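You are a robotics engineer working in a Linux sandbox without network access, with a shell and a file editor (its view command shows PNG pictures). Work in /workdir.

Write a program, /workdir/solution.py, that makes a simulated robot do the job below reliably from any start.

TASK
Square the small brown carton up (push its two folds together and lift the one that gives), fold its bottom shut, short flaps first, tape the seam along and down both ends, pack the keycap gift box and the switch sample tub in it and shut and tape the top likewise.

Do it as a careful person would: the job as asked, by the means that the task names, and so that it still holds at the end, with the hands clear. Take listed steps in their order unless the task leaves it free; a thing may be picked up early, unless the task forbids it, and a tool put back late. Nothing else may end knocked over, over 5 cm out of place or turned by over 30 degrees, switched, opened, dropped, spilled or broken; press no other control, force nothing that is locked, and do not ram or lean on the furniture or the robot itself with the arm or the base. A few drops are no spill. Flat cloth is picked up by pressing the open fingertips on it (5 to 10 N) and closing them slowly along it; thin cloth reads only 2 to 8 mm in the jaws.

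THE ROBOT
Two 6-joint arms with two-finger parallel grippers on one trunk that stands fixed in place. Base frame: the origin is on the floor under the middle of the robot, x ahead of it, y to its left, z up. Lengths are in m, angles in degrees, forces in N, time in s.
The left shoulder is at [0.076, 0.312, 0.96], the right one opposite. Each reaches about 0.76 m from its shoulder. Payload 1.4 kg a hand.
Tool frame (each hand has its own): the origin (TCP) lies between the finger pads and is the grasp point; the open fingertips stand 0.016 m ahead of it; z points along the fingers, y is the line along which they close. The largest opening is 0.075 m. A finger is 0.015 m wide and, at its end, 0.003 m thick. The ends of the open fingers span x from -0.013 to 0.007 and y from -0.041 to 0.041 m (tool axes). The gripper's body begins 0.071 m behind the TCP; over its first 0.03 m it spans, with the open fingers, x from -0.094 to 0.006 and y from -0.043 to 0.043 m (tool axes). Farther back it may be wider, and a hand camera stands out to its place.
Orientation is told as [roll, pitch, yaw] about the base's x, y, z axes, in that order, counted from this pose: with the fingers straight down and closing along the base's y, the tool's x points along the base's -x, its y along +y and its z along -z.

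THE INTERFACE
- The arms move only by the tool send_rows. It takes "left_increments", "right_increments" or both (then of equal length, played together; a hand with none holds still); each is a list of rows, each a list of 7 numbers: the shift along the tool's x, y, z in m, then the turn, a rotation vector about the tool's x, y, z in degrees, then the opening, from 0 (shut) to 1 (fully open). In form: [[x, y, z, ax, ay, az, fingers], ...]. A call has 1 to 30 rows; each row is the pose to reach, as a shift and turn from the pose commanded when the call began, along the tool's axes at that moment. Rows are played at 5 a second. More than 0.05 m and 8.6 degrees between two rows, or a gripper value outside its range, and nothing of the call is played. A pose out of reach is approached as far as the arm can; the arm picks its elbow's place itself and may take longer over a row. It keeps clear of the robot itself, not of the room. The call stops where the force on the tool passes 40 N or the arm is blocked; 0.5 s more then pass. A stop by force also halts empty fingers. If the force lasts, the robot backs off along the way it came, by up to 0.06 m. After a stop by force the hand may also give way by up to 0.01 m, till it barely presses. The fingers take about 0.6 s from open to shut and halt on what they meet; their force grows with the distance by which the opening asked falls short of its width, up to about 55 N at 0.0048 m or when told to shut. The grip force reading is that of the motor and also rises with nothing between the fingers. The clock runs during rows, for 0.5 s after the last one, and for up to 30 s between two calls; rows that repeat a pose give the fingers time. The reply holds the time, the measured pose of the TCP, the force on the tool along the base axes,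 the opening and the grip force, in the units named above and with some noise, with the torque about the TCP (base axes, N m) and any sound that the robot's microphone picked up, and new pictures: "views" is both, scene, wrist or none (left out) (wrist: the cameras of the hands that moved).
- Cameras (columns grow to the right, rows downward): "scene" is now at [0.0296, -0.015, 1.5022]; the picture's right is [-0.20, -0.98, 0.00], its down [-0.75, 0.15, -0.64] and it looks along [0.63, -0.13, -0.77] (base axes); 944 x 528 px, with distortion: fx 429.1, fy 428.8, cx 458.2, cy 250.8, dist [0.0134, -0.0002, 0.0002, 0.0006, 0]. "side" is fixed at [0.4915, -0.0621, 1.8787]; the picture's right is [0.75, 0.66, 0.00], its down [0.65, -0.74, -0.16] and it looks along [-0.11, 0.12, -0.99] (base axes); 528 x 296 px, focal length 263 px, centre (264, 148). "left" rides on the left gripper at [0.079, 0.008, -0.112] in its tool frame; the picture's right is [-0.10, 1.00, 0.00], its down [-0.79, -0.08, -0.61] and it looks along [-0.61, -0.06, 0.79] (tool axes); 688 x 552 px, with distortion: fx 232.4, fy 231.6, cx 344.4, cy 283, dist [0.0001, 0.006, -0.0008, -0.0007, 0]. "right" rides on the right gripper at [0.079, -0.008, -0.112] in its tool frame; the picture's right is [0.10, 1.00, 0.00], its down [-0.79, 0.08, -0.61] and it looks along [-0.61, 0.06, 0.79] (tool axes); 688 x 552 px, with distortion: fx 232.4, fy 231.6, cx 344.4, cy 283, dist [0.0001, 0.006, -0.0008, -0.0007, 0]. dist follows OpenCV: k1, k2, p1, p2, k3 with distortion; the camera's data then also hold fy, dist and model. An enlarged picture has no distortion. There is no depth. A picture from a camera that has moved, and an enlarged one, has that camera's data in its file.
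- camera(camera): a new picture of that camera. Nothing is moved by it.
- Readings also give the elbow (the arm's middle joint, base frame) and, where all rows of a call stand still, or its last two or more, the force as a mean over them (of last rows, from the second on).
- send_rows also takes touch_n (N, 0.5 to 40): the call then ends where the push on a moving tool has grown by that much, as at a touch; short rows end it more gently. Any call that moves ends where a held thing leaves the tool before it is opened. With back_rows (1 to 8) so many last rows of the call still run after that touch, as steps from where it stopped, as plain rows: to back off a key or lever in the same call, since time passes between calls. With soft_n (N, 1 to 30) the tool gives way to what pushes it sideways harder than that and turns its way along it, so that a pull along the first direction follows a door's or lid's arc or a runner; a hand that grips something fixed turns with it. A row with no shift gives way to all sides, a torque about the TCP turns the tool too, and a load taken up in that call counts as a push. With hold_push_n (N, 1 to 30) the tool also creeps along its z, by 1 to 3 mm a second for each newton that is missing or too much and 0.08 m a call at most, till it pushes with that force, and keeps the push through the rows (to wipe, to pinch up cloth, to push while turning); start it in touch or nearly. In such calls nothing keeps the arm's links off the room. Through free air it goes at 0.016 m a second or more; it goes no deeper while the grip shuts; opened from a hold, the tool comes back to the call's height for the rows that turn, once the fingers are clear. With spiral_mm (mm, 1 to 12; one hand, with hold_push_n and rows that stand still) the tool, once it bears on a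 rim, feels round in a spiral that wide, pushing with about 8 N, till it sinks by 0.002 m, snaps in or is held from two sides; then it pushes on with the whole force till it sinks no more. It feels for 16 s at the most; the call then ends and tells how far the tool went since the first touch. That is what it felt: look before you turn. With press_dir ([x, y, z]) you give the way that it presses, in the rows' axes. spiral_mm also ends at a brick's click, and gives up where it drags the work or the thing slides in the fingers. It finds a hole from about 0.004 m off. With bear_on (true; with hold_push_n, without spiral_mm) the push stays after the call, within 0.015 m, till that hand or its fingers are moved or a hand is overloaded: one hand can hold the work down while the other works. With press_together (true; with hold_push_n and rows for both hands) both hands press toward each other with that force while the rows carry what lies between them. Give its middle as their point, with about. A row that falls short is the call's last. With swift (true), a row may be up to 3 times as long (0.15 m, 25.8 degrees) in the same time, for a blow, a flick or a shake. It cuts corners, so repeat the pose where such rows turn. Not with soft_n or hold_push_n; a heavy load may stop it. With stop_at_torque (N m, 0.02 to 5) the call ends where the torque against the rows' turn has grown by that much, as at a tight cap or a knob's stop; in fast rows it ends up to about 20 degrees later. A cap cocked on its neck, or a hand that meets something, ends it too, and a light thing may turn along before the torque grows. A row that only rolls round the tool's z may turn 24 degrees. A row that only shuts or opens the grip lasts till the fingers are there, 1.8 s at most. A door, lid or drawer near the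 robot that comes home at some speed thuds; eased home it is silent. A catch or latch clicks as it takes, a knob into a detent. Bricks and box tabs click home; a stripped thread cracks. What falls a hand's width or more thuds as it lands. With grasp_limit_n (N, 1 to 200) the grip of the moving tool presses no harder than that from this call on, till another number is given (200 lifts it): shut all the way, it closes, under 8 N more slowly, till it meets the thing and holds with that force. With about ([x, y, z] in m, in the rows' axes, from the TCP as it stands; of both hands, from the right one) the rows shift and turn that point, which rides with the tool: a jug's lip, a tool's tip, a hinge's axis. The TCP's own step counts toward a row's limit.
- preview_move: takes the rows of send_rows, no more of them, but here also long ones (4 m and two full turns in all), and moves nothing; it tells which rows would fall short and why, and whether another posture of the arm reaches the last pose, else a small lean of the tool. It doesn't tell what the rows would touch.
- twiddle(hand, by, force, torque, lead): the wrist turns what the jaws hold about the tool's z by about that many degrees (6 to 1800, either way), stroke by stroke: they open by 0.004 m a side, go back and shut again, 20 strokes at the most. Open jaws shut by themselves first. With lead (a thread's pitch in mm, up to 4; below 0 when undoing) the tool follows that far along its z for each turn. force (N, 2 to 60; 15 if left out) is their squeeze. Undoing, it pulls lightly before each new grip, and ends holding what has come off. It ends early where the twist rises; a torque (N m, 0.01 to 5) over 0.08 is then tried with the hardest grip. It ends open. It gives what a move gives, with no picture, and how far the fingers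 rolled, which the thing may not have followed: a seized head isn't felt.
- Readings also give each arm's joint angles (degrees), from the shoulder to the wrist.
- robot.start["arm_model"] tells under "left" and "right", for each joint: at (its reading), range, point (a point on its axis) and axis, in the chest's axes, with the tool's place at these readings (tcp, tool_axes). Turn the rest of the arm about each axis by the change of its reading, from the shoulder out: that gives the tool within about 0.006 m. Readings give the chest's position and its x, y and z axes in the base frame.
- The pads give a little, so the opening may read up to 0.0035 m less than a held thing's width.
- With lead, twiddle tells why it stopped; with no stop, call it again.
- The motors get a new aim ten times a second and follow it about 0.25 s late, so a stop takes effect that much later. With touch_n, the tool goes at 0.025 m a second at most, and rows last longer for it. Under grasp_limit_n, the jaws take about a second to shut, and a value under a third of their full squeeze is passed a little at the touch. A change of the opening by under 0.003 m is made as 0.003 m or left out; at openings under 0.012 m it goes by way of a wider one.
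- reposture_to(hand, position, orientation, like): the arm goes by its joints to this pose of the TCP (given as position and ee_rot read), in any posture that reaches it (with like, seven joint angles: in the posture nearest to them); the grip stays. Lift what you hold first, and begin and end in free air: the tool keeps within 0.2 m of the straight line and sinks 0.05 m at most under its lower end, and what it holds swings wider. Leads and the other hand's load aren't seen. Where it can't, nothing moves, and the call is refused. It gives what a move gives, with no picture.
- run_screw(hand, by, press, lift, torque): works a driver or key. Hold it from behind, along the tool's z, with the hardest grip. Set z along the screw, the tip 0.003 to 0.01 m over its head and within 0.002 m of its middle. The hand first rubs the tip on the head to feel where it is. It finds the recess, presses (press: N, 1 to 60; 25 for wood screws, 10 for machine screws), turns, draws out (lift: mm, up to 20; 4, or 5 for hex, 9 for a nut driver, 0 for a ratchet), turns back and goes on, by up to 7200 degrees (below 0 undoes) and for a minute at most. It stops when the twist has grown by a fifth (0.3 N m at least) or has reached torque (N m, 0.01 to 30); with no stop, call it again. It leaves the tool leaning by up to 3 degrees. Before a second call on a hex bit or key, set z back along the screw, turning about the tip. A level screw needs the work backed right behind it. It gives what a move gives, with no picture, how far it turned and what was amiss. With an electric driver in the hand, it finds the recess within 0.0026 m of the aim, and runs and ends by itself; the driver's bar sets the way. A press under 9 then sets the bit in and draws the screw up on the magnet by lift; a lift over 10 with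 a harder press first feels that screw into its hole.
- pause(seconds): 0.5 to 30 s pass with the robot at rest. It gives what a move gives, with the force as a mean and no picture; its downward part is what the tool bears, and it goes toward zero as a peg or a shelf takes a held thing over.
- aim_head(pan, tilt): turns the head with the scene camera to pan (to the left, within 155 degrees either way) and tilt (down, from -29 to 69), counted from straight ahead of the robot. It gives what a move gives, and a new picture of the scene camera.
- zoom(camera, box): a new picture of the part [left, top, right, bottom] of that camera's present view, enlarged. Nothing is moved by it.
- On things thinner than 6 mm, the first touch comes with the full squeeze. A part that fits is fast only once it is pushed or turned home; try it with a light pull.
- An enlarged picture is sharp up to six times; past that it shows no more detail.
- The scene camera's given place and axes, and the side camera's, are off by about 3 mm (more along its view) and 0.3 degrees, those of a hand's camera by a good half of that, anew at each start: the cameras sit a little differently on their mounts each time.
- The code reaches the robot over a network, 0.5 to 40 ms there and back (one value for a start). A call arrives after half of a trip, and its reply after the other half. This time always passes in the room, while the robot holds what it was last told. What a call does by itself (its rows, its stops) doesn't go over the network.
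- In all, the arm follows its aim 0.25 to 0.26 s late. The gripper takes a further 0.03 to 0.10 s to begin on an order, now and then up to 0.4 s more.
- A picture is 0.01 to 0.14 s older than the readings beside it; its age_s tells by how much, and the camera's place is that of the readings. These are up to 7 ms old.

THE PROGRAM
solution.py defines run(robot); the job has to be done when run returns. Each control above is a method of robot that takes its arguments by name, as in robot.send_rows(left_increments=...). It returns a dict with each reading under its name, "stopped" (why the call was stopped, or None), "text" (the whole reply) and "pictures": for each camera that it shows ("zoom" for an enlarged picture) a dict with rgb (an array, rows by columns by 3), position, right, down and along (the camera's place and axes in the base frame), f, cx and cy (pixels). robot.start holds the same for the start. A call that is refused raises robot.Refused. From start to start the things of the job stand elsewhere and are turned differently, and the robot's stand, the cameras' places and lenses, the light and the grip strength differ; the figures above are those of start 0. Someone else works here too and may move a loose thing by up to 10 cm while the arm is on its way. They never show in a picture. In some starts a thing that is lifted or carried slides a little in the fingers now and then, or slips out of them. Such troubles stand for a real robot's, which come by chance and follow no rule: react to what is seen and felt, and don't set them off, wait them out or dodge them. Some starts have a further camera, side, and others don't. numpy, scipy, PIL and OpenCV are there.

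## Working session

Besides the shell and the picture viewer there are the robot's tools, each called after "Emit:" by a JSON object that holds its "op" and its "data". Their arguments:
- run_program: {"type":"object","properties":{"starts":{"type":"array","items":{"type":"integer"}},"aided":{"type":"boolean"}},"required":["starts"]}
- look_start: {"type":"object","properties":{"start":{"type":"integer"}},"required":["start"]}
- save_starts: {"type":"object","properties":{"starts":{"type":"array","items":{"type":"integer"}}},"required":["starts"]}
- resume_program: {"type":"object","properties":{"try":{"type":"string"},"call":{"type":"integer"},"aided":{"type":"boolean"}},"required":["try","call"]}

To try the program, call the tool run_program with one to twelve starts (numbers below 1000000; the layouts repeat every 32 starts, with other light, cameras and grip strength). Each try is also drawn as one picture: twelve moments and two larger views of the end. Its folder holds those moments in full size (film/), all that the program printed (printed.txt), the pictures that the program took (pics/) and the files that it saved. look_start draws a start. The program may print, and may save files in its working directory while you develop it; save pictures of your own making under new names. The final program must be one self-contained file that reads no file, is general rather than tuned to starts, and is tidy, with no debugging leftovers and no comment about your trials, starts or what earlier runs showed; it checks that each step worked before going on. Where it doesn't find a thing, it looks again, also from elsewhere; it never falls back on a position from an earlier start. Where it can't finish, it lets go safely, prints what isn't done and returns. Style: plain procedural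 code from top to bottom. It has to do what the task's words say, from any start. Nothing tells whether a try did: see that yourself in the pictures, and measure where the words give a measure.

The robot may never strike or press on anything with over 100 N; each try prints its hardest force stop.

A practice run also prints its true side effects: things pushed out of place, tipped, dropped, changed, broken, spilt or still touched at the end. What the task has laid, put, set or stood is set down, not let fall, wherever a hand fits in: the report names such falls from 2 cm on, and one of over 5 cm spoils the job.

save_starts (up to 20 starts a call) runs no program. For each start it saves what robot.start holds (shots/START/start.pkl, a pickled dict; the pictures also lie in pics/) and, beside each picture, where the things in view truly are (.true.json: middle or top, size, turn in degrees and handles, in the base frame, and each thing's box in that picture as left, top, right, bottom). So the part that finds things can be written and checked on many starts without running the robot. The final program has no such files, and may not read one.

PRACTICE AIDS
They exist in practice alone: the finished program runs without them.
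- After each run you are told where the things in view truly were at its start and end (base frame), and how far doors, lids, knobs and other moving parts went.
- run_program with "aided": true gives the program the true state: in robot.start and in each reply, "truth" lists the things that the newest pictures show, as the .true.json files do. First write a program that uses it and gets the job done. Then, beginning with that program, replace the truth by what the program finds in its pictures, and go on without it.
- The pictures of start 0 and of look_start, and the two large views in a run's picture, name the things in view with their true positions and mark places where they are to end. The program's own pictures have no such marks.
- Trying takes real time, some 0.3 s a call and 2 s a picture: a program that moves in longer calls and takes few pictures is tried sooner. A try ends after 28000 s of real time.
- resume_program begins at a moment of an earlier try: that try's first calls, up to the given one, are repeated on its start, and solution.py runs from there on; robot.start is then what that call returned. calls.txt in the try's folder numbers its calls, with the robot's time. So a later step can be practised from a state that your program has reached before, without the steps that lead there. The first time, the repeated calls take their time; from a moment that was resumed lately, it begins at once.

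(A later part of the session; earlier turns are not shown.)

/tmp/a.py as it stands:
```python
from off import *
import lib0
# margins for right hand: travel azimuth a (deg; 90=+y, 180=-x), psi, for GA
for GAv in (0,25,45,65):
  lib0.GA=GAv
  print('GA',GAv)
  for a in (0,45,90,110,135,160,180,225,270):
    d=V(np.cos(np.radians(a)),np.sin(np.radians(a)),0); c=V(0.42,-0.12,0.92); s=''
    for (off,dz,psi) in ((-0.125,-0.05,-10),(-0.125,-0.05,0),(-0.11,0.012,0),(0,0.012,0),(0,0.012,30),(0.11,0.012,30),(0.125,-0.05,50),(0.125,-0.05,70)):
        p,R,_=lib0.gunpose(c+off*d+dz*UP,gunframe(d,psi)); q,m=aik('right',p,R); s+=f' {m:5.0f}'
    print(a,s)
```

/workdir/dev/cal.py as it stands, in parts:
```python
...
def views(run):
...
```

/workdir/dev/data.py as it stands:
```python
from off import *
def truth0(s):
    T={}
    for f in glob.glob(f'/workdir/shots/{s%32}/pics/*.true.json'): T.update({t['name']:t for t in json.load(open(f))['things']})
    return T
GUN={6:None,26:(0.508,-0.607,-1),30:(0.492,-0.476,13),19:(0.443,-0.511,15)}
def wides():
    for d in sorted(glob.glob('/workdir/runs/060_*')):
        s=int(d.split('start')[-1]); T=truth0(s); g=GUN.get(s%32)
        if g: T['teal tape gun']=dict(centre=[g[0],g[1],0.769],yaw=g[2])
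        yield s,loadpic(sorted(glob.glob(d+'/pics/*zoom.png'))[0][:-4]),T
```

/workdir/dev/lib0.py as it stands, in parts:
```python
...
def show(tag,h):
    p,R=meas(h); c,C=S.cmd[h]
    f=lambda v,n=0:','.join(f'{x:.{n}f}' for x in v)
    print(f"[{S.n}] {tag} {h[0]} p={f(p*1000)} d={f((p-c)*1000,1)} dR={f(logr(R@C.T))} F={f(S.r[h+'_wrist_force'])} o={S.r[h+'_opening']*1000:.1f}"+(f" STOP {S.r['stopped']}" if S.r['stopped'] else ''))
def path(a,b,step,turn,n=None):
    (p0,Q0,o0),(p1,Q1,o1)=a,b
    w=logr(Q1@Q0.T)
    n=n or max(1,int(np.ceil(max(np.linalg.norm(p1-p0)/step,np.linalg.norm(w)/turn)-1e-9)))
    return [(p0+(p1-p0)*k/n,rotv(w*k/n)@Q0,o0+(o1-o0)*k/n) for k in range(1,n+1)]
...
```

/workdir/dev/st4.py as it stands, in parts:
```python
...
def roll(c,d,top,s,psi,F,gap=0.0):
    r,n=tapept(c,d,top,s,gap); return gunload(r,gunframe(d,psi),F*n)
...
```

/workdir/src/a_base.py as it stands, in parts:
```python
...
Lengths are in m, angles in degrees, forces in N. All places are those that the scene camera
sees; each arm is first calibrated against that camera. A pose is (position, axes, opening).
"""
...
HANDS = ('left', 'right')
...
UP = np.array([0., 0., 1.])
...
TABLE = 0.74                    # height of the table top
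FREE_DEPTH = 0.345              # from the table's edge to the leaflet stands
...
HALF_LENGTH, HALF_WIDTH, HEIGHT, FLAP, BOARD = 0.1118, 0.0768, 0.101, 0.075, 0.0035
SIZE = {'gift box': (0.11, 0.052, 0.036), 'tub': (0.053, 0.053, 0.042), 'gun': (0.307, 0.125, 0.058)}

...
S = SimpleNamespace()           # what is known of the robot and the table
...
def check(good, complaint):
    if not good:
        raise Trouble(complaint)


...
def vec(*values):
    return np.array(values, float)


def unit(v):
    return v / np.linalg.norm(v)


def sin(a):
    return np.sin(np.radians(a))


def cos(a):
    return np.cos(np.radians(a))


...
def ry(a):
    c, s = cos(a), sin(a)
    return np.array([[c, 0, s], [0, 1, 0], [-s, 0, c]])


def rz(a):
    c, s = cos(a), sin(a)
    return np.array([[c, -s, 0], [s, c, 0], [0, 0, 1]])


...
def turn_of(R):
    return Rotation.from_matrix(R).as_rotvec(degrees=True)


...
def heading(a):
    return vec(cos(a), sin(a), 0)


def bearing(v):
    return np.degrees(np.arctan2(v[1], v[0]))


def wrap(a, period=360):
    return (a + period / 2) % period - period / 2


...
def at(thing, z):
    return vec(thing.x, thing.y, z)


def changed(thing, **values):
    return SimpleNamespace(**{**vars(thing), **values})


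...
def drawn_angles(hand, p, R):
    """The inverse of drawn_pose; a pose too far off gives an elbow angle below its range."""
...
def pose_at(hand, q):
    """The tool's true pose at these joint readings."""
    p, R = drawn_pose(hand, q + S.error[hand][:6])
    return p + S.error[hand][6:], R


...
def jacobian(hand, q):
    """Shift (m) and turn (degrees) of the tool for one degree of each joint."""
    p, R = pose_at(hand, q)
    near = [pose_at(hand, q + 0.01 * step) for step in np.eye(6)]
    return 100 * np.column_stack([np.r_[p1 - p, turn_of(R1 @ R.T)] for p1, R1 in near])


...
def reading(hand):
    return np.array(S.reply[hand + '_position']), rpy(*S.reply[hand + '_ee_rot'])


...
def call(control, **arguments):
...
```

View /workdir/tmp/m.jpg

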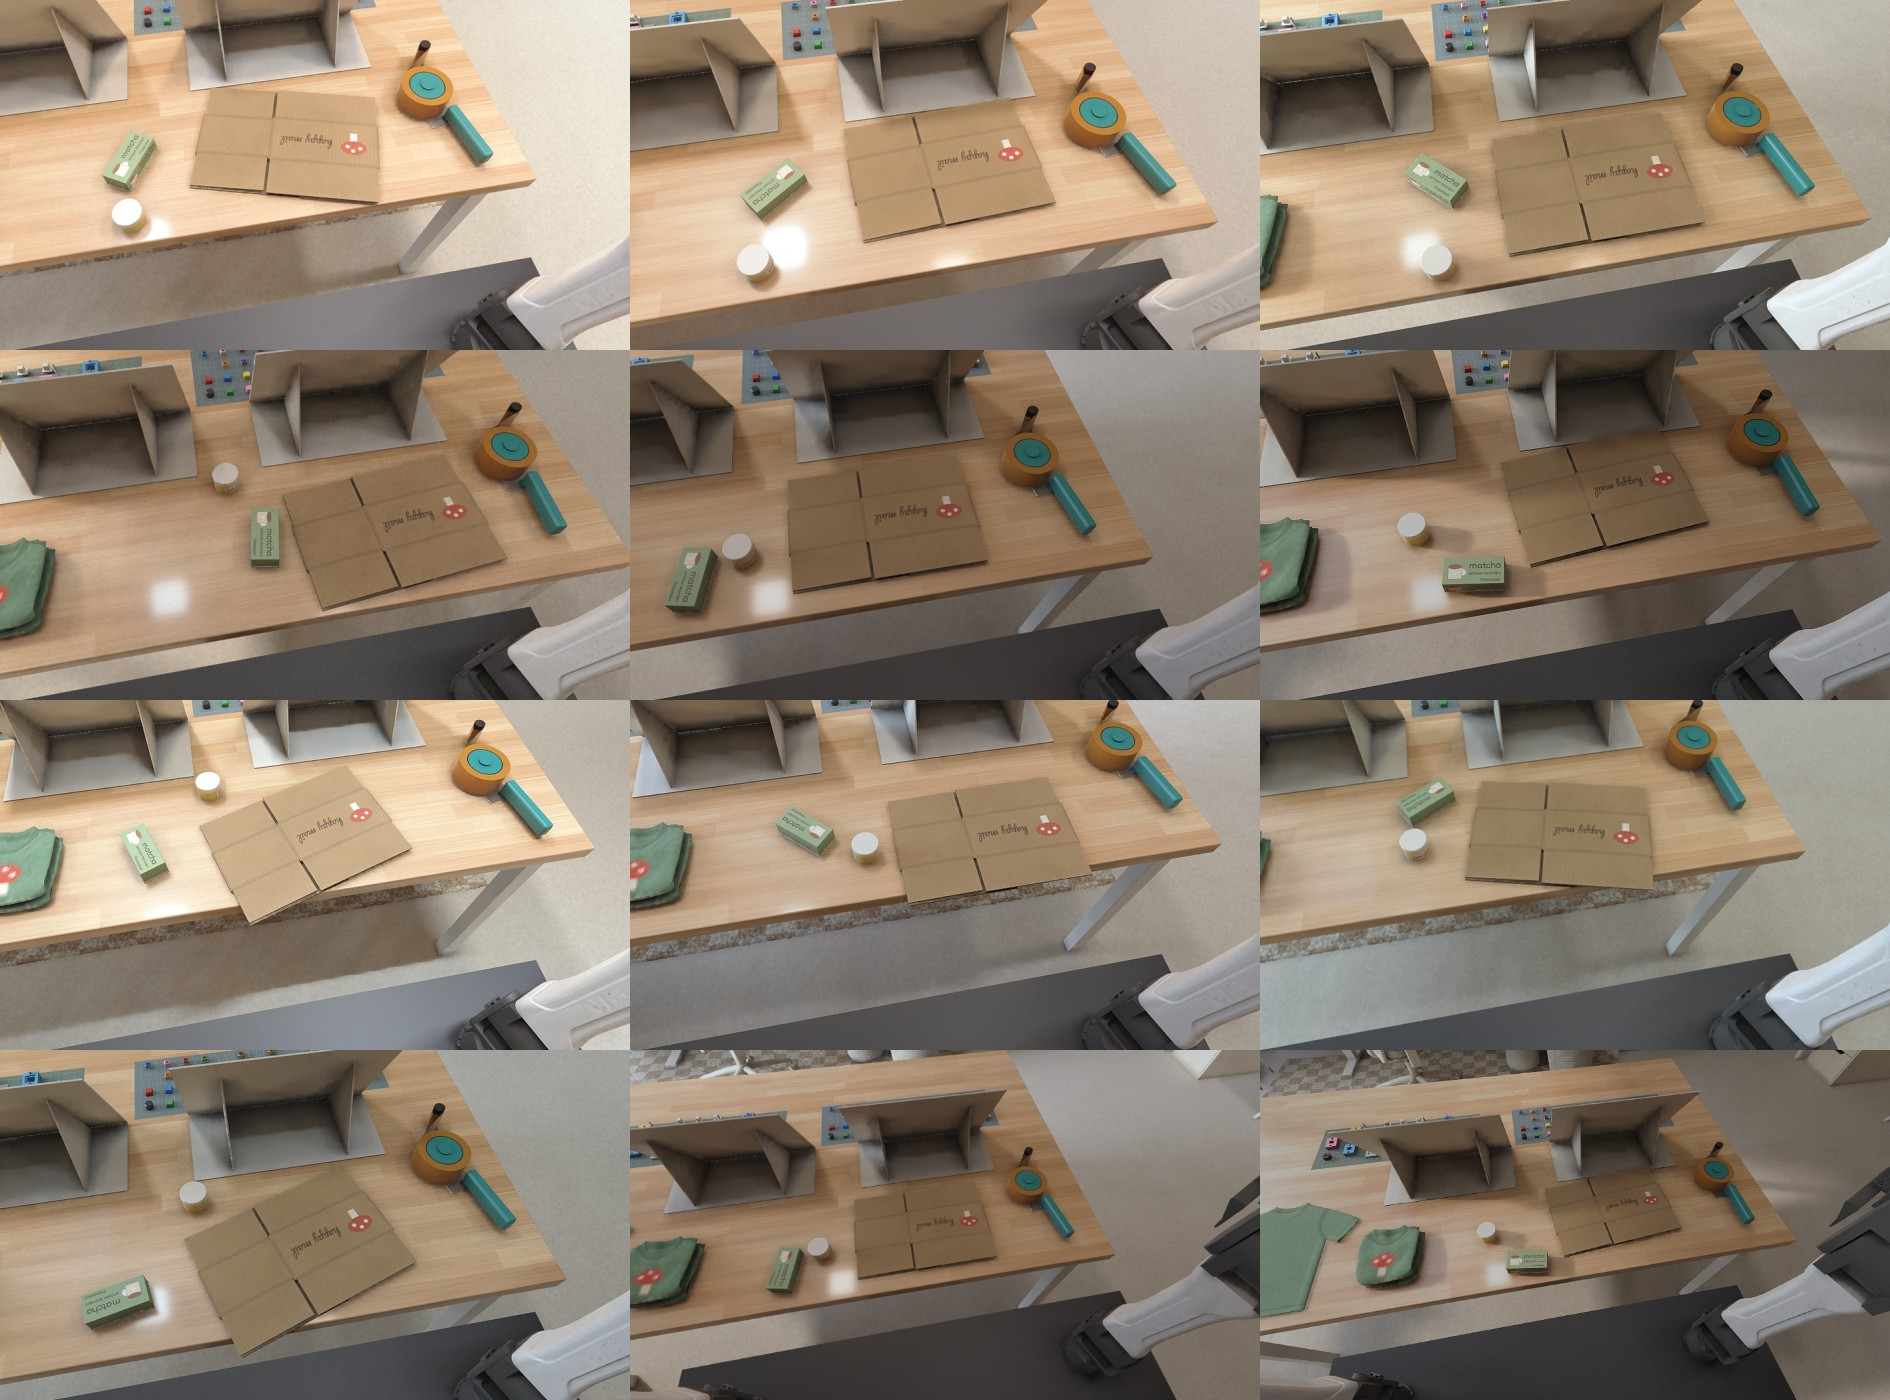

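```bash
cd /workdir/dev; sed -i "s/dict(centre=/dict(name='gun',centre=/" data.py; rm ../tmp/m.jpg; python3 ../tmp/a.py
```

```text
0 wood [5.31 0.16 0.19] 0.05/0.06 | carton -0.17 +0.03 +0.07 0.00/0.01 | box +0.04 -0.22 +0.01 | lid +0.24 -0.16 -0.18 | teal -0.15 -0.82 -0.17 | or -0.26 +0.20 +0.52
115 wood [5.27 0.17 0.18] 0.05/0.05 | carton -0.24 +0.03 +0.10 0.00/0.01 | box -0.01 -0.21 +0.02 | lid +0.22 -0.16 -0.17 | teal -0.25 -0.87 -0.15 | or -0.36 +0.20 +0.54
14 wood [5.07 0.17 0.24] 0.02/0.04 | carton -0.18 +0.00 +0.05 0.00/0.01 | box +0.12 -0.27 -0.04 | lid +0.34 -0.17 -0.20 | teal -0.19 -0.97 -0.21 | or -0.31 +0.18 +0.50
16 wood [4.95 0.2  0.22] 0.03/0.05 | carton -0.22 +0.02 +0.08 0.01/0.01 | box +0.05 -0.26 -0.01 | lid +0.23 -0.14 -0.16 | teal -0.21 -0.95 -0.19 | or -0.56 +0.20 +0.45
23 wood [4.78 0.22 0.26] 0.03/0.04 | carton -0.23 +0.02 +0.04 0.01/0.01 | box +0.07 -0.28 -0.05 | lid +0.32 -0.16 -0.23 | teal -0.22 -0.96 -0.23 | or -0.35 +0.20 +0.46
26 wood [4.8  0.21 0.25] 0.05/0.07 | carton -0.33 +0.01 +0.05 0.02/0.02 | box +0.20 -0.28 -0.05 | lid +0.43 -0.21 -0.24 | teal -0.42 -1.08 -0.23 | or -0.56 +0.22 +0.52
6 wood [5.22 0.14 0.22] 0.09/0.08 | carton -0.04 +0.00 +0.01 0.01/0.01 | box +0.20 -0.24 -0.06 | lid +0.34 -0.15 -0.21
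63 wood [5.07 0.17 0.21] 0.04/0.06 | carton -0.17 -0.00 +0.04 0.00/0.01 | box +0.08 -0.27 -0.04 | lid +0.28 -0.18 -0.21
7 wood [5.06 0.14 0.21] 0.02/0.06 | carton -0.20 +0.01 +0.07 0.01/0.01 | box -0.00 -0.26 -0.02 | lid +0.30 -0.16 -0.20 | teal -0.29 -0.95 -0.18 | or -0.94 +0.26 +0.34
94 wood [4.97 0.14 0.21] 0.02/0.06 | carton -0.17 +0.01 +0.05 0.01/0.01 | box +0.14 -0.25 -0.05 | lid +0.27 -0.14 -0.18 | teal -0.21 -1.01 -0.20 | or -0.35 +0.18 +0.45
```

View /workdir/tmp/m.jpg

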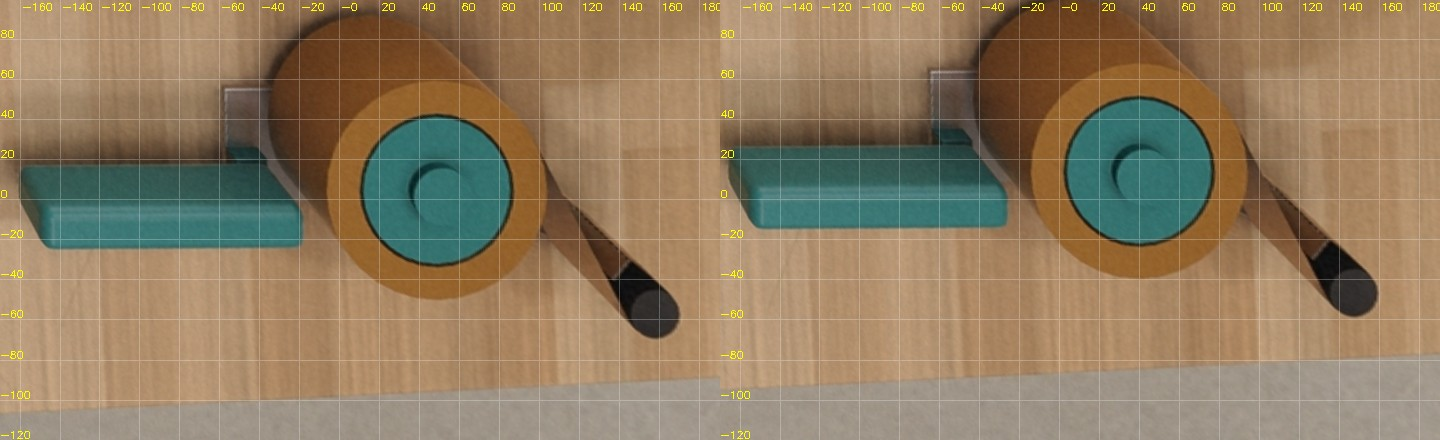

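```bash
cd /workdir/src; cat > b_vision.py <<'E'
# ---------------------------------------------------------------- models of the things

FLAPS = ('far', 'left', 'near', 'right')
ROLLER, ROLL = vec(0.142, -0.050, 0), vec(0.036, 0.009, 0)      # in the gun's axes, from its middle

# Tints, log(red / green) and log(green / blue), counted from the table's, and their spread.
TINTS = {'card': (0.015, 0.05, 0.1), 'green': (-0.26, -0.03, 0.09), 'white': (-0.16, -0.2, 0.07), 'teal': (-0.95, -0.2, 0.3)}


def carton_frame(carton):
    """Middle and axes of the carton: x across it, y along it, z toward the flaps being worked on."""
    if carton.lying:
        return at(carton, TABLE + BOARD + 0.075 * sin(carton.shear)), rz(carton.yaw) @ ry(-90)
    return at(carton, TABLE + (0.053 if carton.sealed else 0.1265)), rz(carton.yaw)


def hinge(carton, flap):
    """The middle of a flap's crease and the way toward the carton's inside."""
    middle, M = carton_frame(carton)
    across, s = vec(sin(carton.shear), -cos(carton.shear), 0), 1 if flap in ('far', 'left') else -1
    if flap in ('far', 'near'):
        return middle + M @ (s * HALF_WIDTH * across + HEIGHT / 2 * UP), -s * M[:, 0]
    return middle + M @ vec(0, s * HALF_LENGTH, HEIGHT / 2 - 0.004), -s * M @ np.cross(UP, across)


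def carton_faces(carton):
    """Inner and outer faces of the four walls and the eight flaps."""
    middle, M = carton_frame(carton)
    a, b = 0.075 * vec(sin(carton.shear), -cos(carton.shear), 0), vec(0, 0.11, 0)
    panels = []
    for flap, centre, along in zip(FLAPS, (a, b, -a, -b), (b, -a, -b, a)):
        out = unit(vec(along[1], -along[0], 0))
        centre, crease = centre + BOARD / 2 * out, HEIGHT / 2 - 0.004 * (flap in ('left', 'right'))
        panels.append((centre - crease * UP, along, 2 * crease * UP, out))
        for up, angle in ((UP, getattr(carton, flap)), (-UP, 90 * carton.sealed)):
            c, s = cos(angle), sin(angle)
            panels.append((centre + crease * up, along - 0.0025 * unit(along), 0.076 * (c * up - s * out), c * out + s * up))
    foot, along, rise, out = np.array(panels).transpose(1, 0, 2)
    quads = np.stack([foot - along, foot + along, foot + along + rise, foot - along + rise], axis=1)
    return middle + np.concatenate([quads + s * BOARD / 2 * out[:, None] for s in (1, -1)]) @ M.T


def disc(middle, radius):
    return [middle + radius * heading(a) for a in np.arange(0, 360, 22.5)]


def model(name, thing):
    """The thing's faces (an array of flat polygons) and the tint that they should show."""
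    if name == 'carton':
        return carton_faces(thing), 'card'
    corners = np.array([[-1, -1, 0], [1, -1, 0], [1, 1, 0], [-1, 1, 0]])
    if name == 'gift box':
        foot = corners * SIZE[name] / 2
        top = foot + SIZE[name][2] * UP
        faces, tint = [top] + [[foot[i - 1], foot[i], top[i], top[i - 1]] for i in range(4)], 'green'
    elif name == 'tub':
        faces, tint = [disc(SIZE[name][2] * UP, SIZE[name][0] / 2)], 'white'
    else:
        grip = vec(-0.0895, -0.0175, 0.046) + corners * vec(0.0635, 0.01, 0)
        handle = np.vstack([np.linspace(grip[i - 1], grip[i], 4, endpoint=False) for i in range(4)])
        faces, tint = [handle, disc(ROLL + 0.055 * UP, 0.0375), disc(ROLLER + 0.057 * UP, 0.012)], 'teal'
    return at(thing, TABLE) + np.array(faces) @ rz(thing.yaw).T, tint


# ---------------------------------------------------------------- seeing

def project(picture, points):
    d = points - picture['position']
    depth = np.maximum(d @ picture['along'], 0.01)
    x, y = np.clip(d @ picture['right'] / depth, -4, 4), np.clip(d @ picture['down'] / depth, -4, 4)
    if picture.get('dist') is not None:
        k1, k2, p1, p2, k3 = picture['dist']
        r2 = x * x + y * y
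        gain = 1 + r2 * (k1 + r2 * (k2 + r2 * k3))
        x, y = x * gain + 2 * p1 * x * y + p2 * (r2 + 2 * x * x), y * gain + p1 * (r2 + 2 * y * y) + 2 * p2 * x * y
    return np.stack([picture['cx'] + picture['f'] * x, picture['cy'] + picture.get('fy', picture['f']) * y], axis=-1)


def colours(picture, blur):
    """Brightness and the two tints, as logarithms."""
    red, green, blue = cv2.split(np.log(cv2.GaussianBlur(picture['rgb'].astype(np.float32), (0, 0), blur) + 4))
    return np.dstack([green, red - green, green - blue])


def lookup(image, uv):
    """Row and column of the pixels at uv; what is outside falls on the border."""
    return np.clip(uv[..., 1] + 0.5, 0, image.shape[0] - 1).astype(int), np.clip(uv[..., 0] + 0.5, 0, image.shape[1] - 1).astype(int)


def ground(xs, ys):
    return np.stack(np.meshgrid(xs, ys, [TABLE], indexing='ij'), axis=-1)[:, :, 0]


def studied(picture):
    """Adds to a picture the distance to the next edge of each of 12 directions, and its tints."""
    image = colours(picture, 1.0) * np.float32([1, 2, 2])
    gx, gy = (cv2.Sobel(image, cv2.CV_32F, *d, scale=1 / 8) for d in ((1, 0), (0, 1)))
    c2, s2 = (gx * gx - gy * gy).sum(axis=2), 2 * (gx * gy).sum(axis=2)
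    strength, normal = np.hypot(c2, s2)**0.5, np.arctan2(s2, c2) / 2
    low = max(0.006, 2 * np.median(strength))
    edges = cv2.Canny(*(np.int16(4000 * strength * f(normal)) for f in (np.cos, np.sin)), 4000 * low, 8000 * low, L2gradient=True)
    way = np.degrees(normal) + 90
    distance = [cv2.distanceTransform(np.uint8((edges == 0) | (abs(wrap(way - 15 * k, 180)) > 16)), cv2.DIST_L2, 3) for k in range(12)]
    distance = np.dstack(distance)
    tint = colours(picture, 2.0)[..., 1:]
    for image, outside in ((distance, 99), (tint, np.nan)):
        image[[0, -1]] = image[:, [0, -1]] = outside
    wood = tint[lookup(tint, project(picture, ground(np.arange(0.38, 0.58, 0.01), np.arange(-0.5, 0.4, 0.01))))]
    wood = wood[(wood > 0.06).all(axis=2)]
    return {**picture, 'distance': distance, 'tint': np.nan_to_num(tint - np.median(wood, axis=0), nan=9)}


def likeness(picture, tint):
    """From -1 to 1: how well each pixel matches a tint."""
    if tint not in picture:
        d = picture['tint'] - np.float32(TINTS[tint][:2])
        picture[tint] = 2 * np.exp(-(d * d).sum(axis=2) / TINTS[tint][2]**2 / 2) - 1
    return picture[tint]


def samples(picture, faces):
    """Visible points of the faces' edges (with direction and length) and insides (with area), in pixels."""
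    eye, middle = picture['position'], faces.mean(axis=1)
    k = (np.arange(32 // faces.shape[1]) + 0.5)[:, None] / (32 // faces.shape[1])
    rim = faces[:, :, None] + k * (np.roll(faces, -1, axis=1) - faces)[:, :, None]
    points = np.stack([middle[:, None, None] + part * (rim - middle[:, None, None]) for part in (1, 0.5, 0.87)])
    corner = project(picture, faces)
    side = np.roll(corner, -1, axis=1) - corner
    spoke = corner - corner.mean(axis=1, keepdims=True)
    area = abs(spoke[..., 0] * side[..., 1] - spoke[..., 1] * side[..., 0]) / 4
    way = np.round(np.degrees(np.arctan2(side[..., 1], side[..., 0])) / 15).astype(int) % 12
    rays = (points - eye).reshape(-1, 3)
    normal = np.cross(faces[:, 0] - middle, faces[:, 1] - middle)
    behind = abs(rays @ normal.T) > 1.001 * abs(((middle - eye) * normal).sum(axis=1))
    turn = (rays @ np.cross(faces - eye, np.roll(faces, -1, axis=1) - eye).transpose(1, 2, 0)) > 0
    seen = ~(behind & (turn.all(axis=0) | ~turn.any(axis=0))).any(axis=1).reshape(points.shape[:-1])
    length, way, area = (np.repeat(v[..., None], len(k), axis=2) for v in (np.linalg.norm(side, axis=2) / len(k), way, area / len(k)))
    return ((points[0][seen[0]], way[seen[0]], length[seen[0]]),
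            (points[1:][seen[1:]], np.stack([area, area])[seen[1:]]))


def agreement(picture, name, thing, reach, shifts=np.zeros((1, 3))):
    """For each shift of the thing: a score, and the shares of its edges and faces that the picture shows."""
    faces, tint = model(name, thing)
    (rim, way, length), (inside, area) = samples(picture, faces)
    distance = picture['distance'][(*lookup(picture['rgb'], project(picture, rim + shifts[:, None])), way)]
    edges = 1 / (1 + (distance / reach)**2) @ length
    colour = likeness(picture, tint)[lookup(picture['rgb'], project(picture, inside + shifts[:, None]))] @ area
    score = edges - 0.3 * length.sum() + 1.5 * colour / np.sqrt(area.sum())
    return score, edges / length.sum(), (1 + colour / area.sum()) / 2


def refined(picture, name, thing, free, reaches):
    """Climbs to the best values of the thing's free measures."""
    pixel = np.linalg.norm(at(thing, TABLE) - picture['position']) / picture['f']
    lever = {'x': 1, 'y': 1, 'yaw': np.radians(SIZE.get(name, (0.25,))[0] / 2)}
    for reach in reaches:
        best = agreement(picture, name, thing, reach)[0][0]
        for _ in range(6):
            before = best
            for key in free:
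                step = 0.4 * reach * pixel / lever.get(key, np.radians(FLAP))
                for s in (step, -step):
                    trial = changed(thing, **{key: getattr(thing, key) + s})
                    score = agreement(picture, name, trial, reach)[0][0]
                    if score > best:
                        thing, best = trial, score
                        break
            if best == before:
                break
    score, edges, colour = (v[0] for v in agreement(picture, name, thing, 2))
    return changed(thing, score=score, edges=edges, colour=colour)


def fit(picture, name, guess, window, turn, spans={}):
    """The thing's best pose within a window (x, y) and a turn of the guess; spans has its other measures' ranges."""
    pixel = np.linalg.norm(at(guess, TABLE) - picture['position']) / picture['f']
    pitch = 0.01 if name == 'carton' else 0.006
    shifts = ground(*(np.arange(-(w // pitch), w // pitch + 1) * pitch for w in window)).reshape(-1, 3) * vec(1, 1, 0)
    trials = []
    for yaw in guess.yaw + np.linspace(-turn, turn, 1 + 2 * int(turn / (8 if name == 'gift box' else 4))):
        scores = agreement(picture, name, changed(guess, yaw=yaw), 0.7 * pitch / pixel, shifts)[0]
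        x, y, _ = at(guess, 0) + shifts[scores.argmax()]
        trials.append(changed(guess, x=x, y=y, yaw=yaw, score=scores.max()))
    pose = ('x', 'y') + ('yaw',) * (turn > 0)
    trials = [refined(picture, name, trial, pose, (5, 3)) for trial in sorted(trials, key=lambda t: -t.score)[:3]]
    thing = max(trials, key=lambda t: t.score)
    for reach in (4, 2):
        for key, (low, high) in spans.items():
            trials = [changed(thing, **{key: value}) for value in np.arange(low, high, reach)]
            thing = max(trials + [thing], key=lambda t: agreement(picture, name, t, reach)[0][0])
        thing = refined(picture, name, thing, pose + tuple(spans), (reach, reach / 2))
    return thing

E
cd ../dev; cat > vis.py <<'E'
import sys,time,glob,os,pickle,json,numpy as np,cv2
_src=''.join(open(f'/workdir/src/{f}.py').read() for f in ('a_base','b_vision'))
exec(compile(_src,'src','exec'))
from off import loadpic,rundir,out
np.set_printoptions(precision=3,suppress=True,linewidth=200)
NS=SimpleNamespace
def draw(p,items,k=1):
    im=cv2.resize(p['rgb'],None,fx=k,fy=k,interpolation=cv2.INTER_CUBIC) if k!=1 else p['rgb'].copy()
    for name,t in items:
        for u in project(p,samples(p,model(name,t)[0])[0][0]): cv2.circle(im,tuple(((u+0.5)*k-0.5).round().astype(int)),1,(0,0,255),-1)
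    return im
E
cat > ../tmp/a.py <<'E'
import sys; sys.path.insert(0,'/workdir/dev')
from data import wides
from vis import *
ims=[]
for s,p,T in wides():
    t0=time.time(); p=studied(p); o=f'{s:3d}'; F=[]
    for name,tn,g,w,tu in (('carton','small brown carton',NS(x=0.45,y=-0.17,yaw=0,shear=2,lying=True,sealed=False,far=0,near=0,left=0,right=0),(0.15,0.22),32),('gift box','keycap gift box',NS(x=0.48,y=0.12,yaw=0),(0.25,0.28),88),('tub','switch sample tub',NS(x=0.48,y=0.12,yaw=0),(0.25,0.28),0),('gun','teal tape gun',NS(x=0.53,y=-0.5,yaw=5),(0.18,0.2),28)):
        t=fit(p,name,g,w,tu); F.append((name,t)); tt=T.get(tn)
        if tt:
            c=np.array(tt['centre'][:2]); y=tt['yaw']
            if name=='carton': y+=90; c=c-0.075*heading(y+90)[:2]
            o+=f" | {(t.x-c[0])*1000:+.0f},{(t.y-c[1])*1000:+.0f},{wrap(t.yaw-y,180)*(name!='tub'):+.1f} e{t.edges:.2f} c{t.colour:.2f}"
    print(o,f'{time.time()-t0:.1f}s',flush=True)
    if s in (26,6): ims+=[draw(p,F),cv2.cvtColor(np.uint8(p['distance'].min(2)>0)*255,cv2.COLOR_GRAY2RGB)]
out(np.vstack([np.hstack(ims[:2]),np.hstack(ims[2:])]))
E
rm -f ../tmp/m.jpg; python3 ../tmp/a.py
```

```text
  0 | +3,+0,-1.0 e0.52 c0.96 | +3,-1,+0.6 e0.91 c0.60 | +4,-0,+0.0 e0.93 c0.96 | +0,+3,-1.0 e0.91 c0.65 4.1s
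115 | +5,+2,+0.5 e0.50 c0.88 | +6,+5,+0.8 e0.94 c0.59 | +4,+6,-0.0 e0.87 c0.64 | +3,+2,-1.4 e0.91 c0.76 3.7s
 14 | -0,+3,-0.1 e0.49 c0.85 | -1,+3,-0.9 e0.88 c0.63 | -0,+2,+0.0 e0.85 c0.76 | -1,+7,-1.2 e0.90 c0.83 3.7s
 16 | +4,+1,-0.5 e0.57 c0.94 | +2,+3,-0.2 e0.94 c0.74 | +3,+3,+0.0 e0.89 c0.95 | +5,+5,-0.4 e0.91 c0.82 3.7s
 23 | -0,+4,+0.0 e0.66 c0.87 | +0,+3,+0.6 e0.89 c0.58 | -0,+3,+0.0 e0.96 c0.73 | -1,+8,-1.0 e0.88 c0.81 3.7s
 26 | -1,+2,+0.0 e0.58 c0.93 | -1,+0,-0.9 e0.89 c0.64 | -1,+1,-0.0 e0.95 c0.66 | -3,+5,-0.5 e0.93 c0.84 3.7s
  6 | -3,-2,+0.1 e0.60 c0.95 | -4,-2,+1.2 e0.94 c0.70 | -4,-2,-0.0 e0.94 c0.86 3.7s
 63 | +7,+2,-0.1 e0.62 c0.90 | +7,+1,+0.0 e0.93 c0.69 | +7,+1,+0.0 e0.88 c0.90 3.7s
  7 | +9,+3,-0.2 e0.57 c0.93 | +9,+4,+1.7 e0.87 c0.58 | +9,+4,+0.0 e0.90 c0.90 | +10,+3,-1.0 e0.87 c0.78 3.8s
 94 | -5,-1,+0.3 e0.60 c0.90 | -6,-0,-0.3 e0.90 c0.64 | -7,-1,-0.0 e0.91 c0.94 | -9,+3,-0.9 e0.90 c0.83 3.8s
```

View /workdir/tmp/m.jpg

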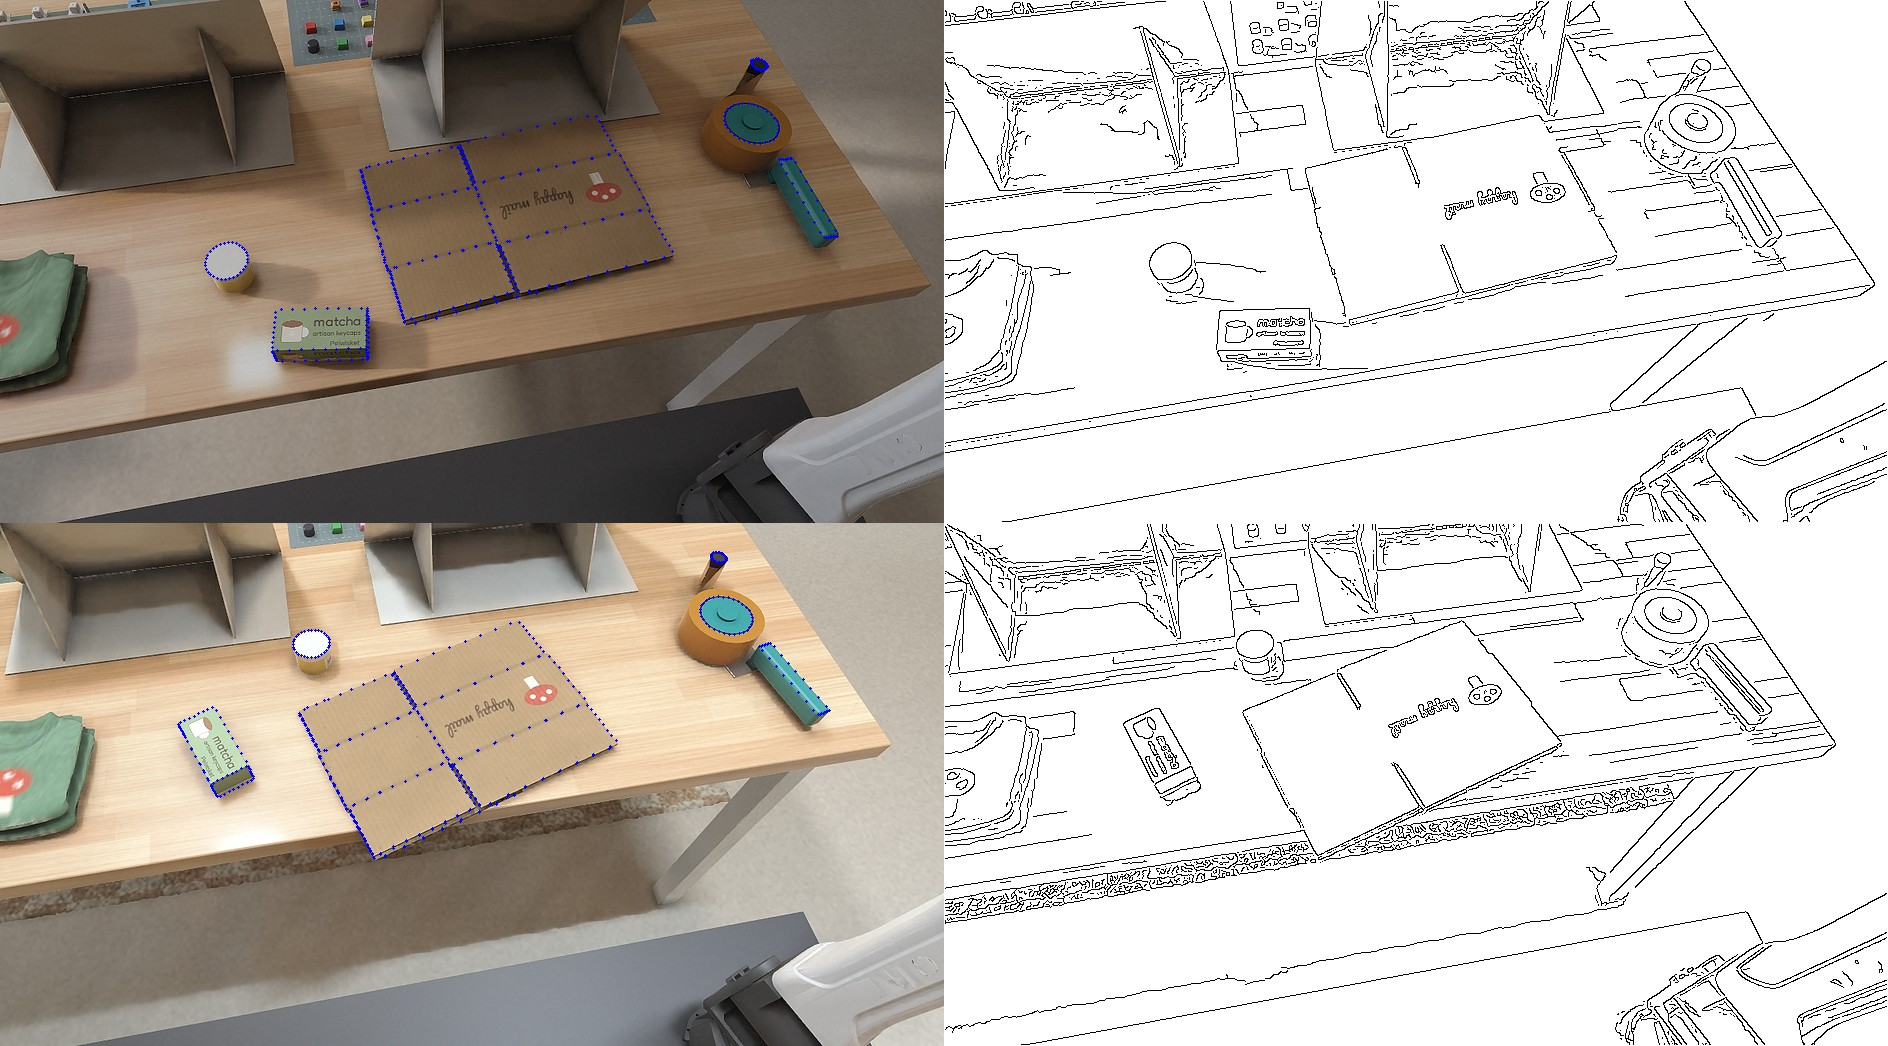

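```bash
cd /workdir/src
sed -i "s/^TINTS = {'card': (0.015, 0.05, 0.1), /TINTS = {'wood': (0, 0, 0.07), 'card': (0.015, 0.05, 0.1),\n         /; s/grip = vec(-0.0895, -0.0175, 0.046)/grip = vec(-0.0895, -0.0155, 0.046)/" b_vision.py
cat >> b_vision.py <<'E'

def table_edge(picture):
    """How far ahead the table begins: a long double line with wood behind it."""
    xs = np.arange(0.2, 0.5, 0.001)
    lines = ground(xs, np.arange(-0.45, 0.3, 0.01))
    ends = project(picture, lines[len(xs) // 2, [0, -1]])
    way = round(bearing(ends[1] - ends[0]) / 15) % 12

    def along(image, by):
        return image[lookup(image, project(picture, lines + by))].mean(axis=1)

    near, wood = 1 / (1 + (picture['distance'][..., way] / 2.5)**2), likeness(picture, 'wood')
    score = along(near, 0) + along(near, -0.028 * UP) + (along(wood, vec(0.015, 0, 0)) - along(wood, vec(-0.035, 0, 0))) / 2
    check(score.max() > 0.8, "the table's edge is not to be seen")
    return xs[score.argmax()]


def scene_picture(point, half):
    """An enlarged picture of the scene camera that reaches so far to either side of the point."""
    height, width = S.head['rgb'].shape[:2]
    dx = min(width / 2, half * S.head['f'] / np.linalg.norm(point - S.head['position']))
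    span = vec(dx, dx * height / width)
    middle = np.clip(project(S.head, point), span, vec(width, height) - span)
    return call('zoom', camera='scene', box=np.r_[middle - span, middle + span].tolist())['pictures']['zoom']


def wrist_picture(hand):
    return {**call('camera', camera=hand)['pictures'][hand], 'reading': reading(hand)}


def corrected(hand, picture):
    """A wrist camera's picture with the camera where it truly was."""
    p0, R0 = picture['reading']
    p, R = pose_at(hand, drawn_angles(hand, p0, R0))
    turned = {key: R @ R0.T @ picture[key] for key in ('right', 'down', 'along')}
    return {**picture, **turned, 'position': p + R @ R0.T @ (picture['position'] - p0), 'tool': p}


# ---------------------------------------------------------------- calibrating the arms

def past_fingers(u, v):
    """Whether these pixels of a wrist camera show the room rather than the hand."""
    return (v < 235) | (abs(u - 344) > np.interp(v, [235, 350, 440, 470], [100, 215, 200, 140]))


def from_above(picture, points):
    """The picture laid onto a grid of points, and where it has something to show."""
    u, v = np.float32(project(picture, points)).transpose(2, 0, 1)
    height, width = picture['rgb'].shape[:2]
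    rays = points - picture['position']
    shown = (u > 2) & (u < width - 3) & (v > 2) & (v < height - 3) & (-rays[..., 2] > 0.3 * np.linalg.norm(rays, axis=2))
    if 'reading' in picture:
        shown &= past_fingers(u, v)
    return cv2.remap(picture['colours'], u, v, cv2.INTER_LINEAR) * np.float32([1, 3, 2]), shown


def detail(image, shown):
    """The image's detail of a few pixels' size, with its contrast evened out."""
    weight = np.float32(shown)

    def blur(a, size):
        return cv2.GaussianBlur(a * weight[..., None], (0, 0), size).reshape(a.shape) / (cv2.GaussianBlur(weight, (0, 0), size) + 1e-4)[..., None]

    band = blur(image, 1.6) - blur(image, 5)
    return band / np.sqrt(blur((band * band).sum(axis=2, keepdims=True), 7) + 0.0004)


def mismatch(hand, view, points, seen, shown):
    """Normal equations for the arm's error from one wrist picture, and how well it matches the scene camera's."""
    view = corrected(hand, view)
    image, both = from_above(view, points)
    both &= shown
    a, b = detail(seen, both), detail(image, both)
    use = cv2.erode(np.uint8(both), np.ones((5, 5), np.uint8)) > 0
    use[1::2] = False
    slope = np.stack(np.gradient(a + b, axis=(0, 1)), axis=3)[use] / (2 * (points[1, 0, 0] - points[0, 0, 0]))
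    twist = np.c_[jacobian(hand, drawn_angles(hand, *view['reading'])), np.eye(6)[:, :3]]
    rays = (points[use] - view['position'])[:, None]
    moved = twist[:3].T + np.cross(np.radians(twist[3:].T), (points[use] - view['tool'])[:, None])
    weight = 1 / (1 + cv2.GaussianBlur(((a - b)**2).sum(axis=2), (0, 0), 4)[use, None] / 0.3)
    J = (weight[..., None] * slope @ (moved - rays * moved[..., 2:] / rays[..., 2:])[..., :2].transpose(0, 2, 1)).reshape(-1, 9)
    a, b = a[use], b[use]
    return J.T @ J, J.T @ (weight * (b - a)).ravel(), (a * b).sum() / np.sqrt((a * a).sum() * (b * b).sum() + 1e-9)


def solve_error(hand, views, scene):
    """Finds the arm's joint offsets and shift that lay the wrist pictures on the scene camera's; gives the match."""
    carton = S.things['carton']
    prior = 3 / vec(0.7, 0.7, 0.7, 2.5, 2.5, 4, 0.012, 0.012, 0.012)**2
    for pitch in (0.012, 0.008, 0.005, 0.003, 0.002, 0.0013):
        points = ground(np.arange(S.edge - 0.04, S.edge + FREE_DEPTH, pitch), carton.y + np.arange(-0.3, 0.36, pitch))
        x, y, _ = ((points - at(carton, 0)) @ rz(carton.yaw)).transpose(2, 0, 1)
        on_carton = (abs(x) < 0.127) & (abs(y) < 0.186)
        points[..., 2] += on_carton * np.interp(y, [0.035, 0.185], [0.0125, 0.007])
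        seen, shown = from_above(scene, points)
        shown &= on_carton | (points[..., 0] > S.edge + 0.004)
        for _ in range(8):
            H, g, match = map(np.array, zip(*(mismatch(hand, view, points, seen, shown) for view in views)))
            step = np.linalg.solve(H.sum(axis=0) + np.diag(prior), g.sum(axis=0) - prior * S.error[hand])
            S.error[hand] = S.error[hand] + step
            if abs(step[:6]).max() < 25 * pitch:
                break
    return np.median(match)

E
cd ../dev; cat > ../tmp/a.py <<'E'
import sys; sys.path.insert(0,'/workdir/dev')
from data import wides
import cal
from vis import *
print([(s,round(table_edge(studied(p)),3)) for s,p,T in wides()])
for run in ('59_7','59_18','59_3'):
    ref,Vs,T=cal.views(run); p=studied(ref); S.edge={'59_7':0.388,'59_18':0.277,'59_3':0.23}[run]
    c=fit(p,'carton',NS(x=0.45,y=-0.17,yaw=0,shear=2,lying=True,sealed=False,far=0,near=0,left=0,right=0),(0.15,0.22),32); S.things={'carton':c}
    ref['colours']=colours(ref,1.2); R=pickle.load(open(f'/workdir/tmp/cal_{run}.pkl','rb'))
    for v in Vs: v['reading']=(v['p'],v['R']); v['colours']=colours(v,0.6)
    for h in HANDS:
        W=[v for v in Vs if v['h']==h]; D=[r for r in R if r[0]==h and r[5]>0.42]
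        for sub in (W[0::2],W[1::2]):
            S.error={h:np.zeros(9)}; t0=time.time(); m=solve_error(h,sub,ref)
            E=np.array([np.r_[1000*(pp-r[2]-r[4][:3]),turn_of(RR@r[3].T)-r[4][3:]] for r in D for pp,RR in [pose_at(h,drawn_angles(h,r[2],r[3]))]])
            print(run,h,f'{m:.2f}',S.error[h][:6].round(1),(S.error[h][6:]*1000).round(1),'med',np.median(abs(E),0).round(1),f'{time.time()-t0:.1f}s',flush=True)
E
python3 ../tmp/a.py
```

```text
[(0, np.float64(0.325)), (115, np.float64(0.238)), (14, np.float64(0.235)), (16, np.float64(0.238)), (23, np.float64(0.285)), (26, np.float64(0.283)), (6, np.float64(0.217)), (63, np.float64(0.377)), (7, np.float64(0.379)), (94, np.float64(0.229))]
59_7 left 0.56 [-0.4  0.7 -2.5  5.3 -0.6  3.7] [ 20.7   8.1 -10.2] med [1.4 1.6 0.7 0.4 0.4 0.2] 3.4s
59_7 left 0.54 [ 0.2 -0.9  1.2  3.1 -0.7  4. ] [27.7 10.5 -3.3] med [1.2 2.2 1.1 0.6 0.4 0.2] 3.6s
59_7 right 0.42 [-0.2 -0.5  2.2  2.1 -0.7 -6.8] [28.3  1.4  3.9] med [1.8 3.6 2.7 1.  0.3 0.1] 2.9s
59_7 right 0.45 [-2.  -0.4  2.   2.5 -0.2 -9. ] [23.9 14.4  0.8] med [4.2 1.5 3.  0.4 0.8 0.2] 4.1s
59_18 left 0.52 [-0.3  0.6  0.3 -1.6  0.1 -0.2] [-6.8 -2.6  5.3] med [1.4 1.5 1.2 0.2 0.2 0.1] 4.3s
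59_18 left 0.65 [-0.3  0.5  0.6 -2.   0.2 -0.3] [-7.1 -1.8  5.4] med [1.4 1.  1.9 0.2 0.1 0.1] 2.8s
59_18 right 0.60 [-0.9  0.3  2.1 -0.7 -2.2  5.7] [ 7.8 -9.6  9.2] med [3.2 2.  1.5 0.3 0.5 0.1] 1.5s
59_18 right 0.67 [-0.9  0.3 -0.5  1.8 -2.2  5.5] [ 4.1 -9.5 -1.7] med [1.6 1.1 1.1 0.3 0.4 0.1] 1.3s
59_3 left 0.57 [-0.7  0.8 -0.5  0.8 -0.4 -0.2] [ 1.4  1.  -1.4] med [0.8 1.4 1.5 0.2 0.2 0.2] 1.5s
59_3 left 0.57 [-0.4  0.6 -0.3  0.5 -0.7  0.1] [ 5.4  7.7 -0.2] med [1.3 3.9 1.5 0.4 0.3 0.3] 2.5s
59_3 right 0.64 [ 0.1 -0.2  0.3 -0.9 -0.1  0.7] [ 1.6  0.7 -1. ] med [2.  1.2 0.7 0.2 0.4 0.1] 1.9s
59_3 right 0.64 [ 0.1  0.7  0.3 -1.6  0.1  0.8] [-1.4  1.   5.1] med [1.4 2.  2.3 0.1 0.5 0.1] 1.1s
```

```bash
cd /workdir/dev; cat > ../tmp/a.py <<'E'
import sys; sys.path.insert(0,'/workdir/dev')
from data import wides
from vis import *
for s,p,T in wides():
    if s not in (6,7,0,26): continue
    picture=studied(p); xs = np.arange(0.18, 0.42, 0.004); lines = ground(xs, np.arange(-0.45, 0.3, 0.01)); ends = project(picture, lines[len(xs) // 2, [0, -1]]); way = round(bearing(ends[1] - ends[0]) / 15) % 12
    along=lambda image: image[lookup(image, project(picture, lines))].mean(axis=1)
    d=lambda v:''.join(str(int(np.clip(x,0,0.99)*10)) for x in v)
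    print(s,'\n',d(along(1 / (1 + (picture['distance'][..., way] / 2.5)**2))),'\n',d(along(likeness(picture,'wood'))/2+.5),'\n',d((along(colours(picture,1)[...,0])-4.3)/1.2))
S.error={h:np.zeros(9) for h in HANDS}
for run in ('59_18','59_3','59_7'):
    R=pickle.load(open(f'/workdir/tmp/cal_{run}.pkl','rb'))
    for h in HANDS:
        D=[r for r in R if r[0]==h and r[5]>0.42]; o=f'{run} {h[0]} n={len(D)}'
        for cols in (range(9),range(12),[*range(9),12,13],range(14)):
            cols=list(cols); sig=vec(*[.001]*3,*[.25]*3)
            def design(r):
                J=jacobian(h,drawn_angles(h,r[2],r[3])); c=r[2]-vec(.45,-.1,.74)
                return np.c_[J,np.eye(6)[:,:3],np.r_[r[3],np.zeros((3,3))],np.array([np.r_[np.cross(np.radians(e),c),e] for e in np.eye(3)[:2]]).T][:,cols]/sig[:,None]
            A=np.array([design(r) for r in D]); b=np.array([r[4]/sig for r in D]); pr=np.diag(1/vec(.7,.7,.7,3,3,5,.015,.015,.015,.002,.002,.002,.4,.4)[cols]**2); E=[]
            for i in range(len(D)):
                k=np.arange(len(D))!=i; a=A[k].reshape(-1,len(cols)); x=np.linalg.solve(a.T@a+pr,a.T@b[k].ravel()); E.append((b[i]-A[i]@x)*sig)
            E=np.array(E); o+=f" | {np.median(np.linalg.norm(E[:,:3],axis=1))*1000:.1f}mm {np.median(np.linalg.norm(E[:,3:],axis=1)):.2f}"
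        print(o,(x[9:12]*1000).round(1),x[12:].round(2),x[:6].round(1))
E
python3 ../tmp/a.py
```

```text
0 
 002853100010000000000000000000001375865772110000122100000012 
 000002333332222222222222222222222345631486666666666666666666 
 333455555555555555555555555555555433333478888888888888888888
26 
 149200000000000000000128649411000011111111334433321110000000 
 000000000000000000000001678766666666655555555555555555665556 
 001333333333333333333332001555444444344444433223333444444443
6 
 294100013731000000000000000000000000014866755576357521111111 
 000000000156666666666666666666666666666777766676557766666666 
 457777766543333333333333333333333333333211112224445888888888
7 
 000176100000000000000000000000000000000138657555558446621100 
 000000000000000000000000000000000000000000111112237657876777 
 000015555555444445555555555555555555555544233333332112555555
59_18 l n=14 | 2.9mm 0.31 | 1.3mm 0.32 | 2.4mm 0.24 | 1.1mm 0.26 [ 0.8 -0.6 -4.6] [ 0.33 -0.3 ] [-0.1 -0.   0.3 -1.2  0.1  0.1]
59_18 r n=14 | 2.6mm 0.51 | 1.9mm 0.52 | 2.4mm 0.24 | 0.8mm 0.24 [ 1.4 -1.2 -2.2] [-0.39 -0.82] [-0.5  0.6  0.2  1.3 -2.1  6.1]
59_3 l n=14 | 3.2mm 0.28 | 1.9mm 0.29 | 2.4mm 0.21 | 1.5mm 0.24 [-1.5  1.1  0.8] [ 0.52 -0.37] [-0.3  0.1  0.4  0.4 -0.6  0.5]
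59_3 r n=13 | 2.4mm 0.34 | 1.8mm 0.37 | 1.7mm 0.31 | 1.7mm 0.29 [0.  0.3 1.8] [-0.25 -0.25] [ 0.1 -0.4  0.6 -1.2 -0.1  0.7]
59_7 l n=11 | 2.8mm 0.39 | 2.8mm 0.39 | 2.3mm 0.34 | 2.2mm 0.36 [ 1.6 -1.1  0.1] [ 0.16 -0.45] [-0.3  0.3  0.3  3.2 -0.6  3.7]
59_7 r n=6 | 4.9mm 0.62 | 5.2mm 0.65 | 3.8mm 0.50 | 3.4mm 0.55 [-0.8 -2.6  1.3] [-0.9  -0.16] [-0.3  0.1  0.5  3.4 -0.9 -6.7]
```

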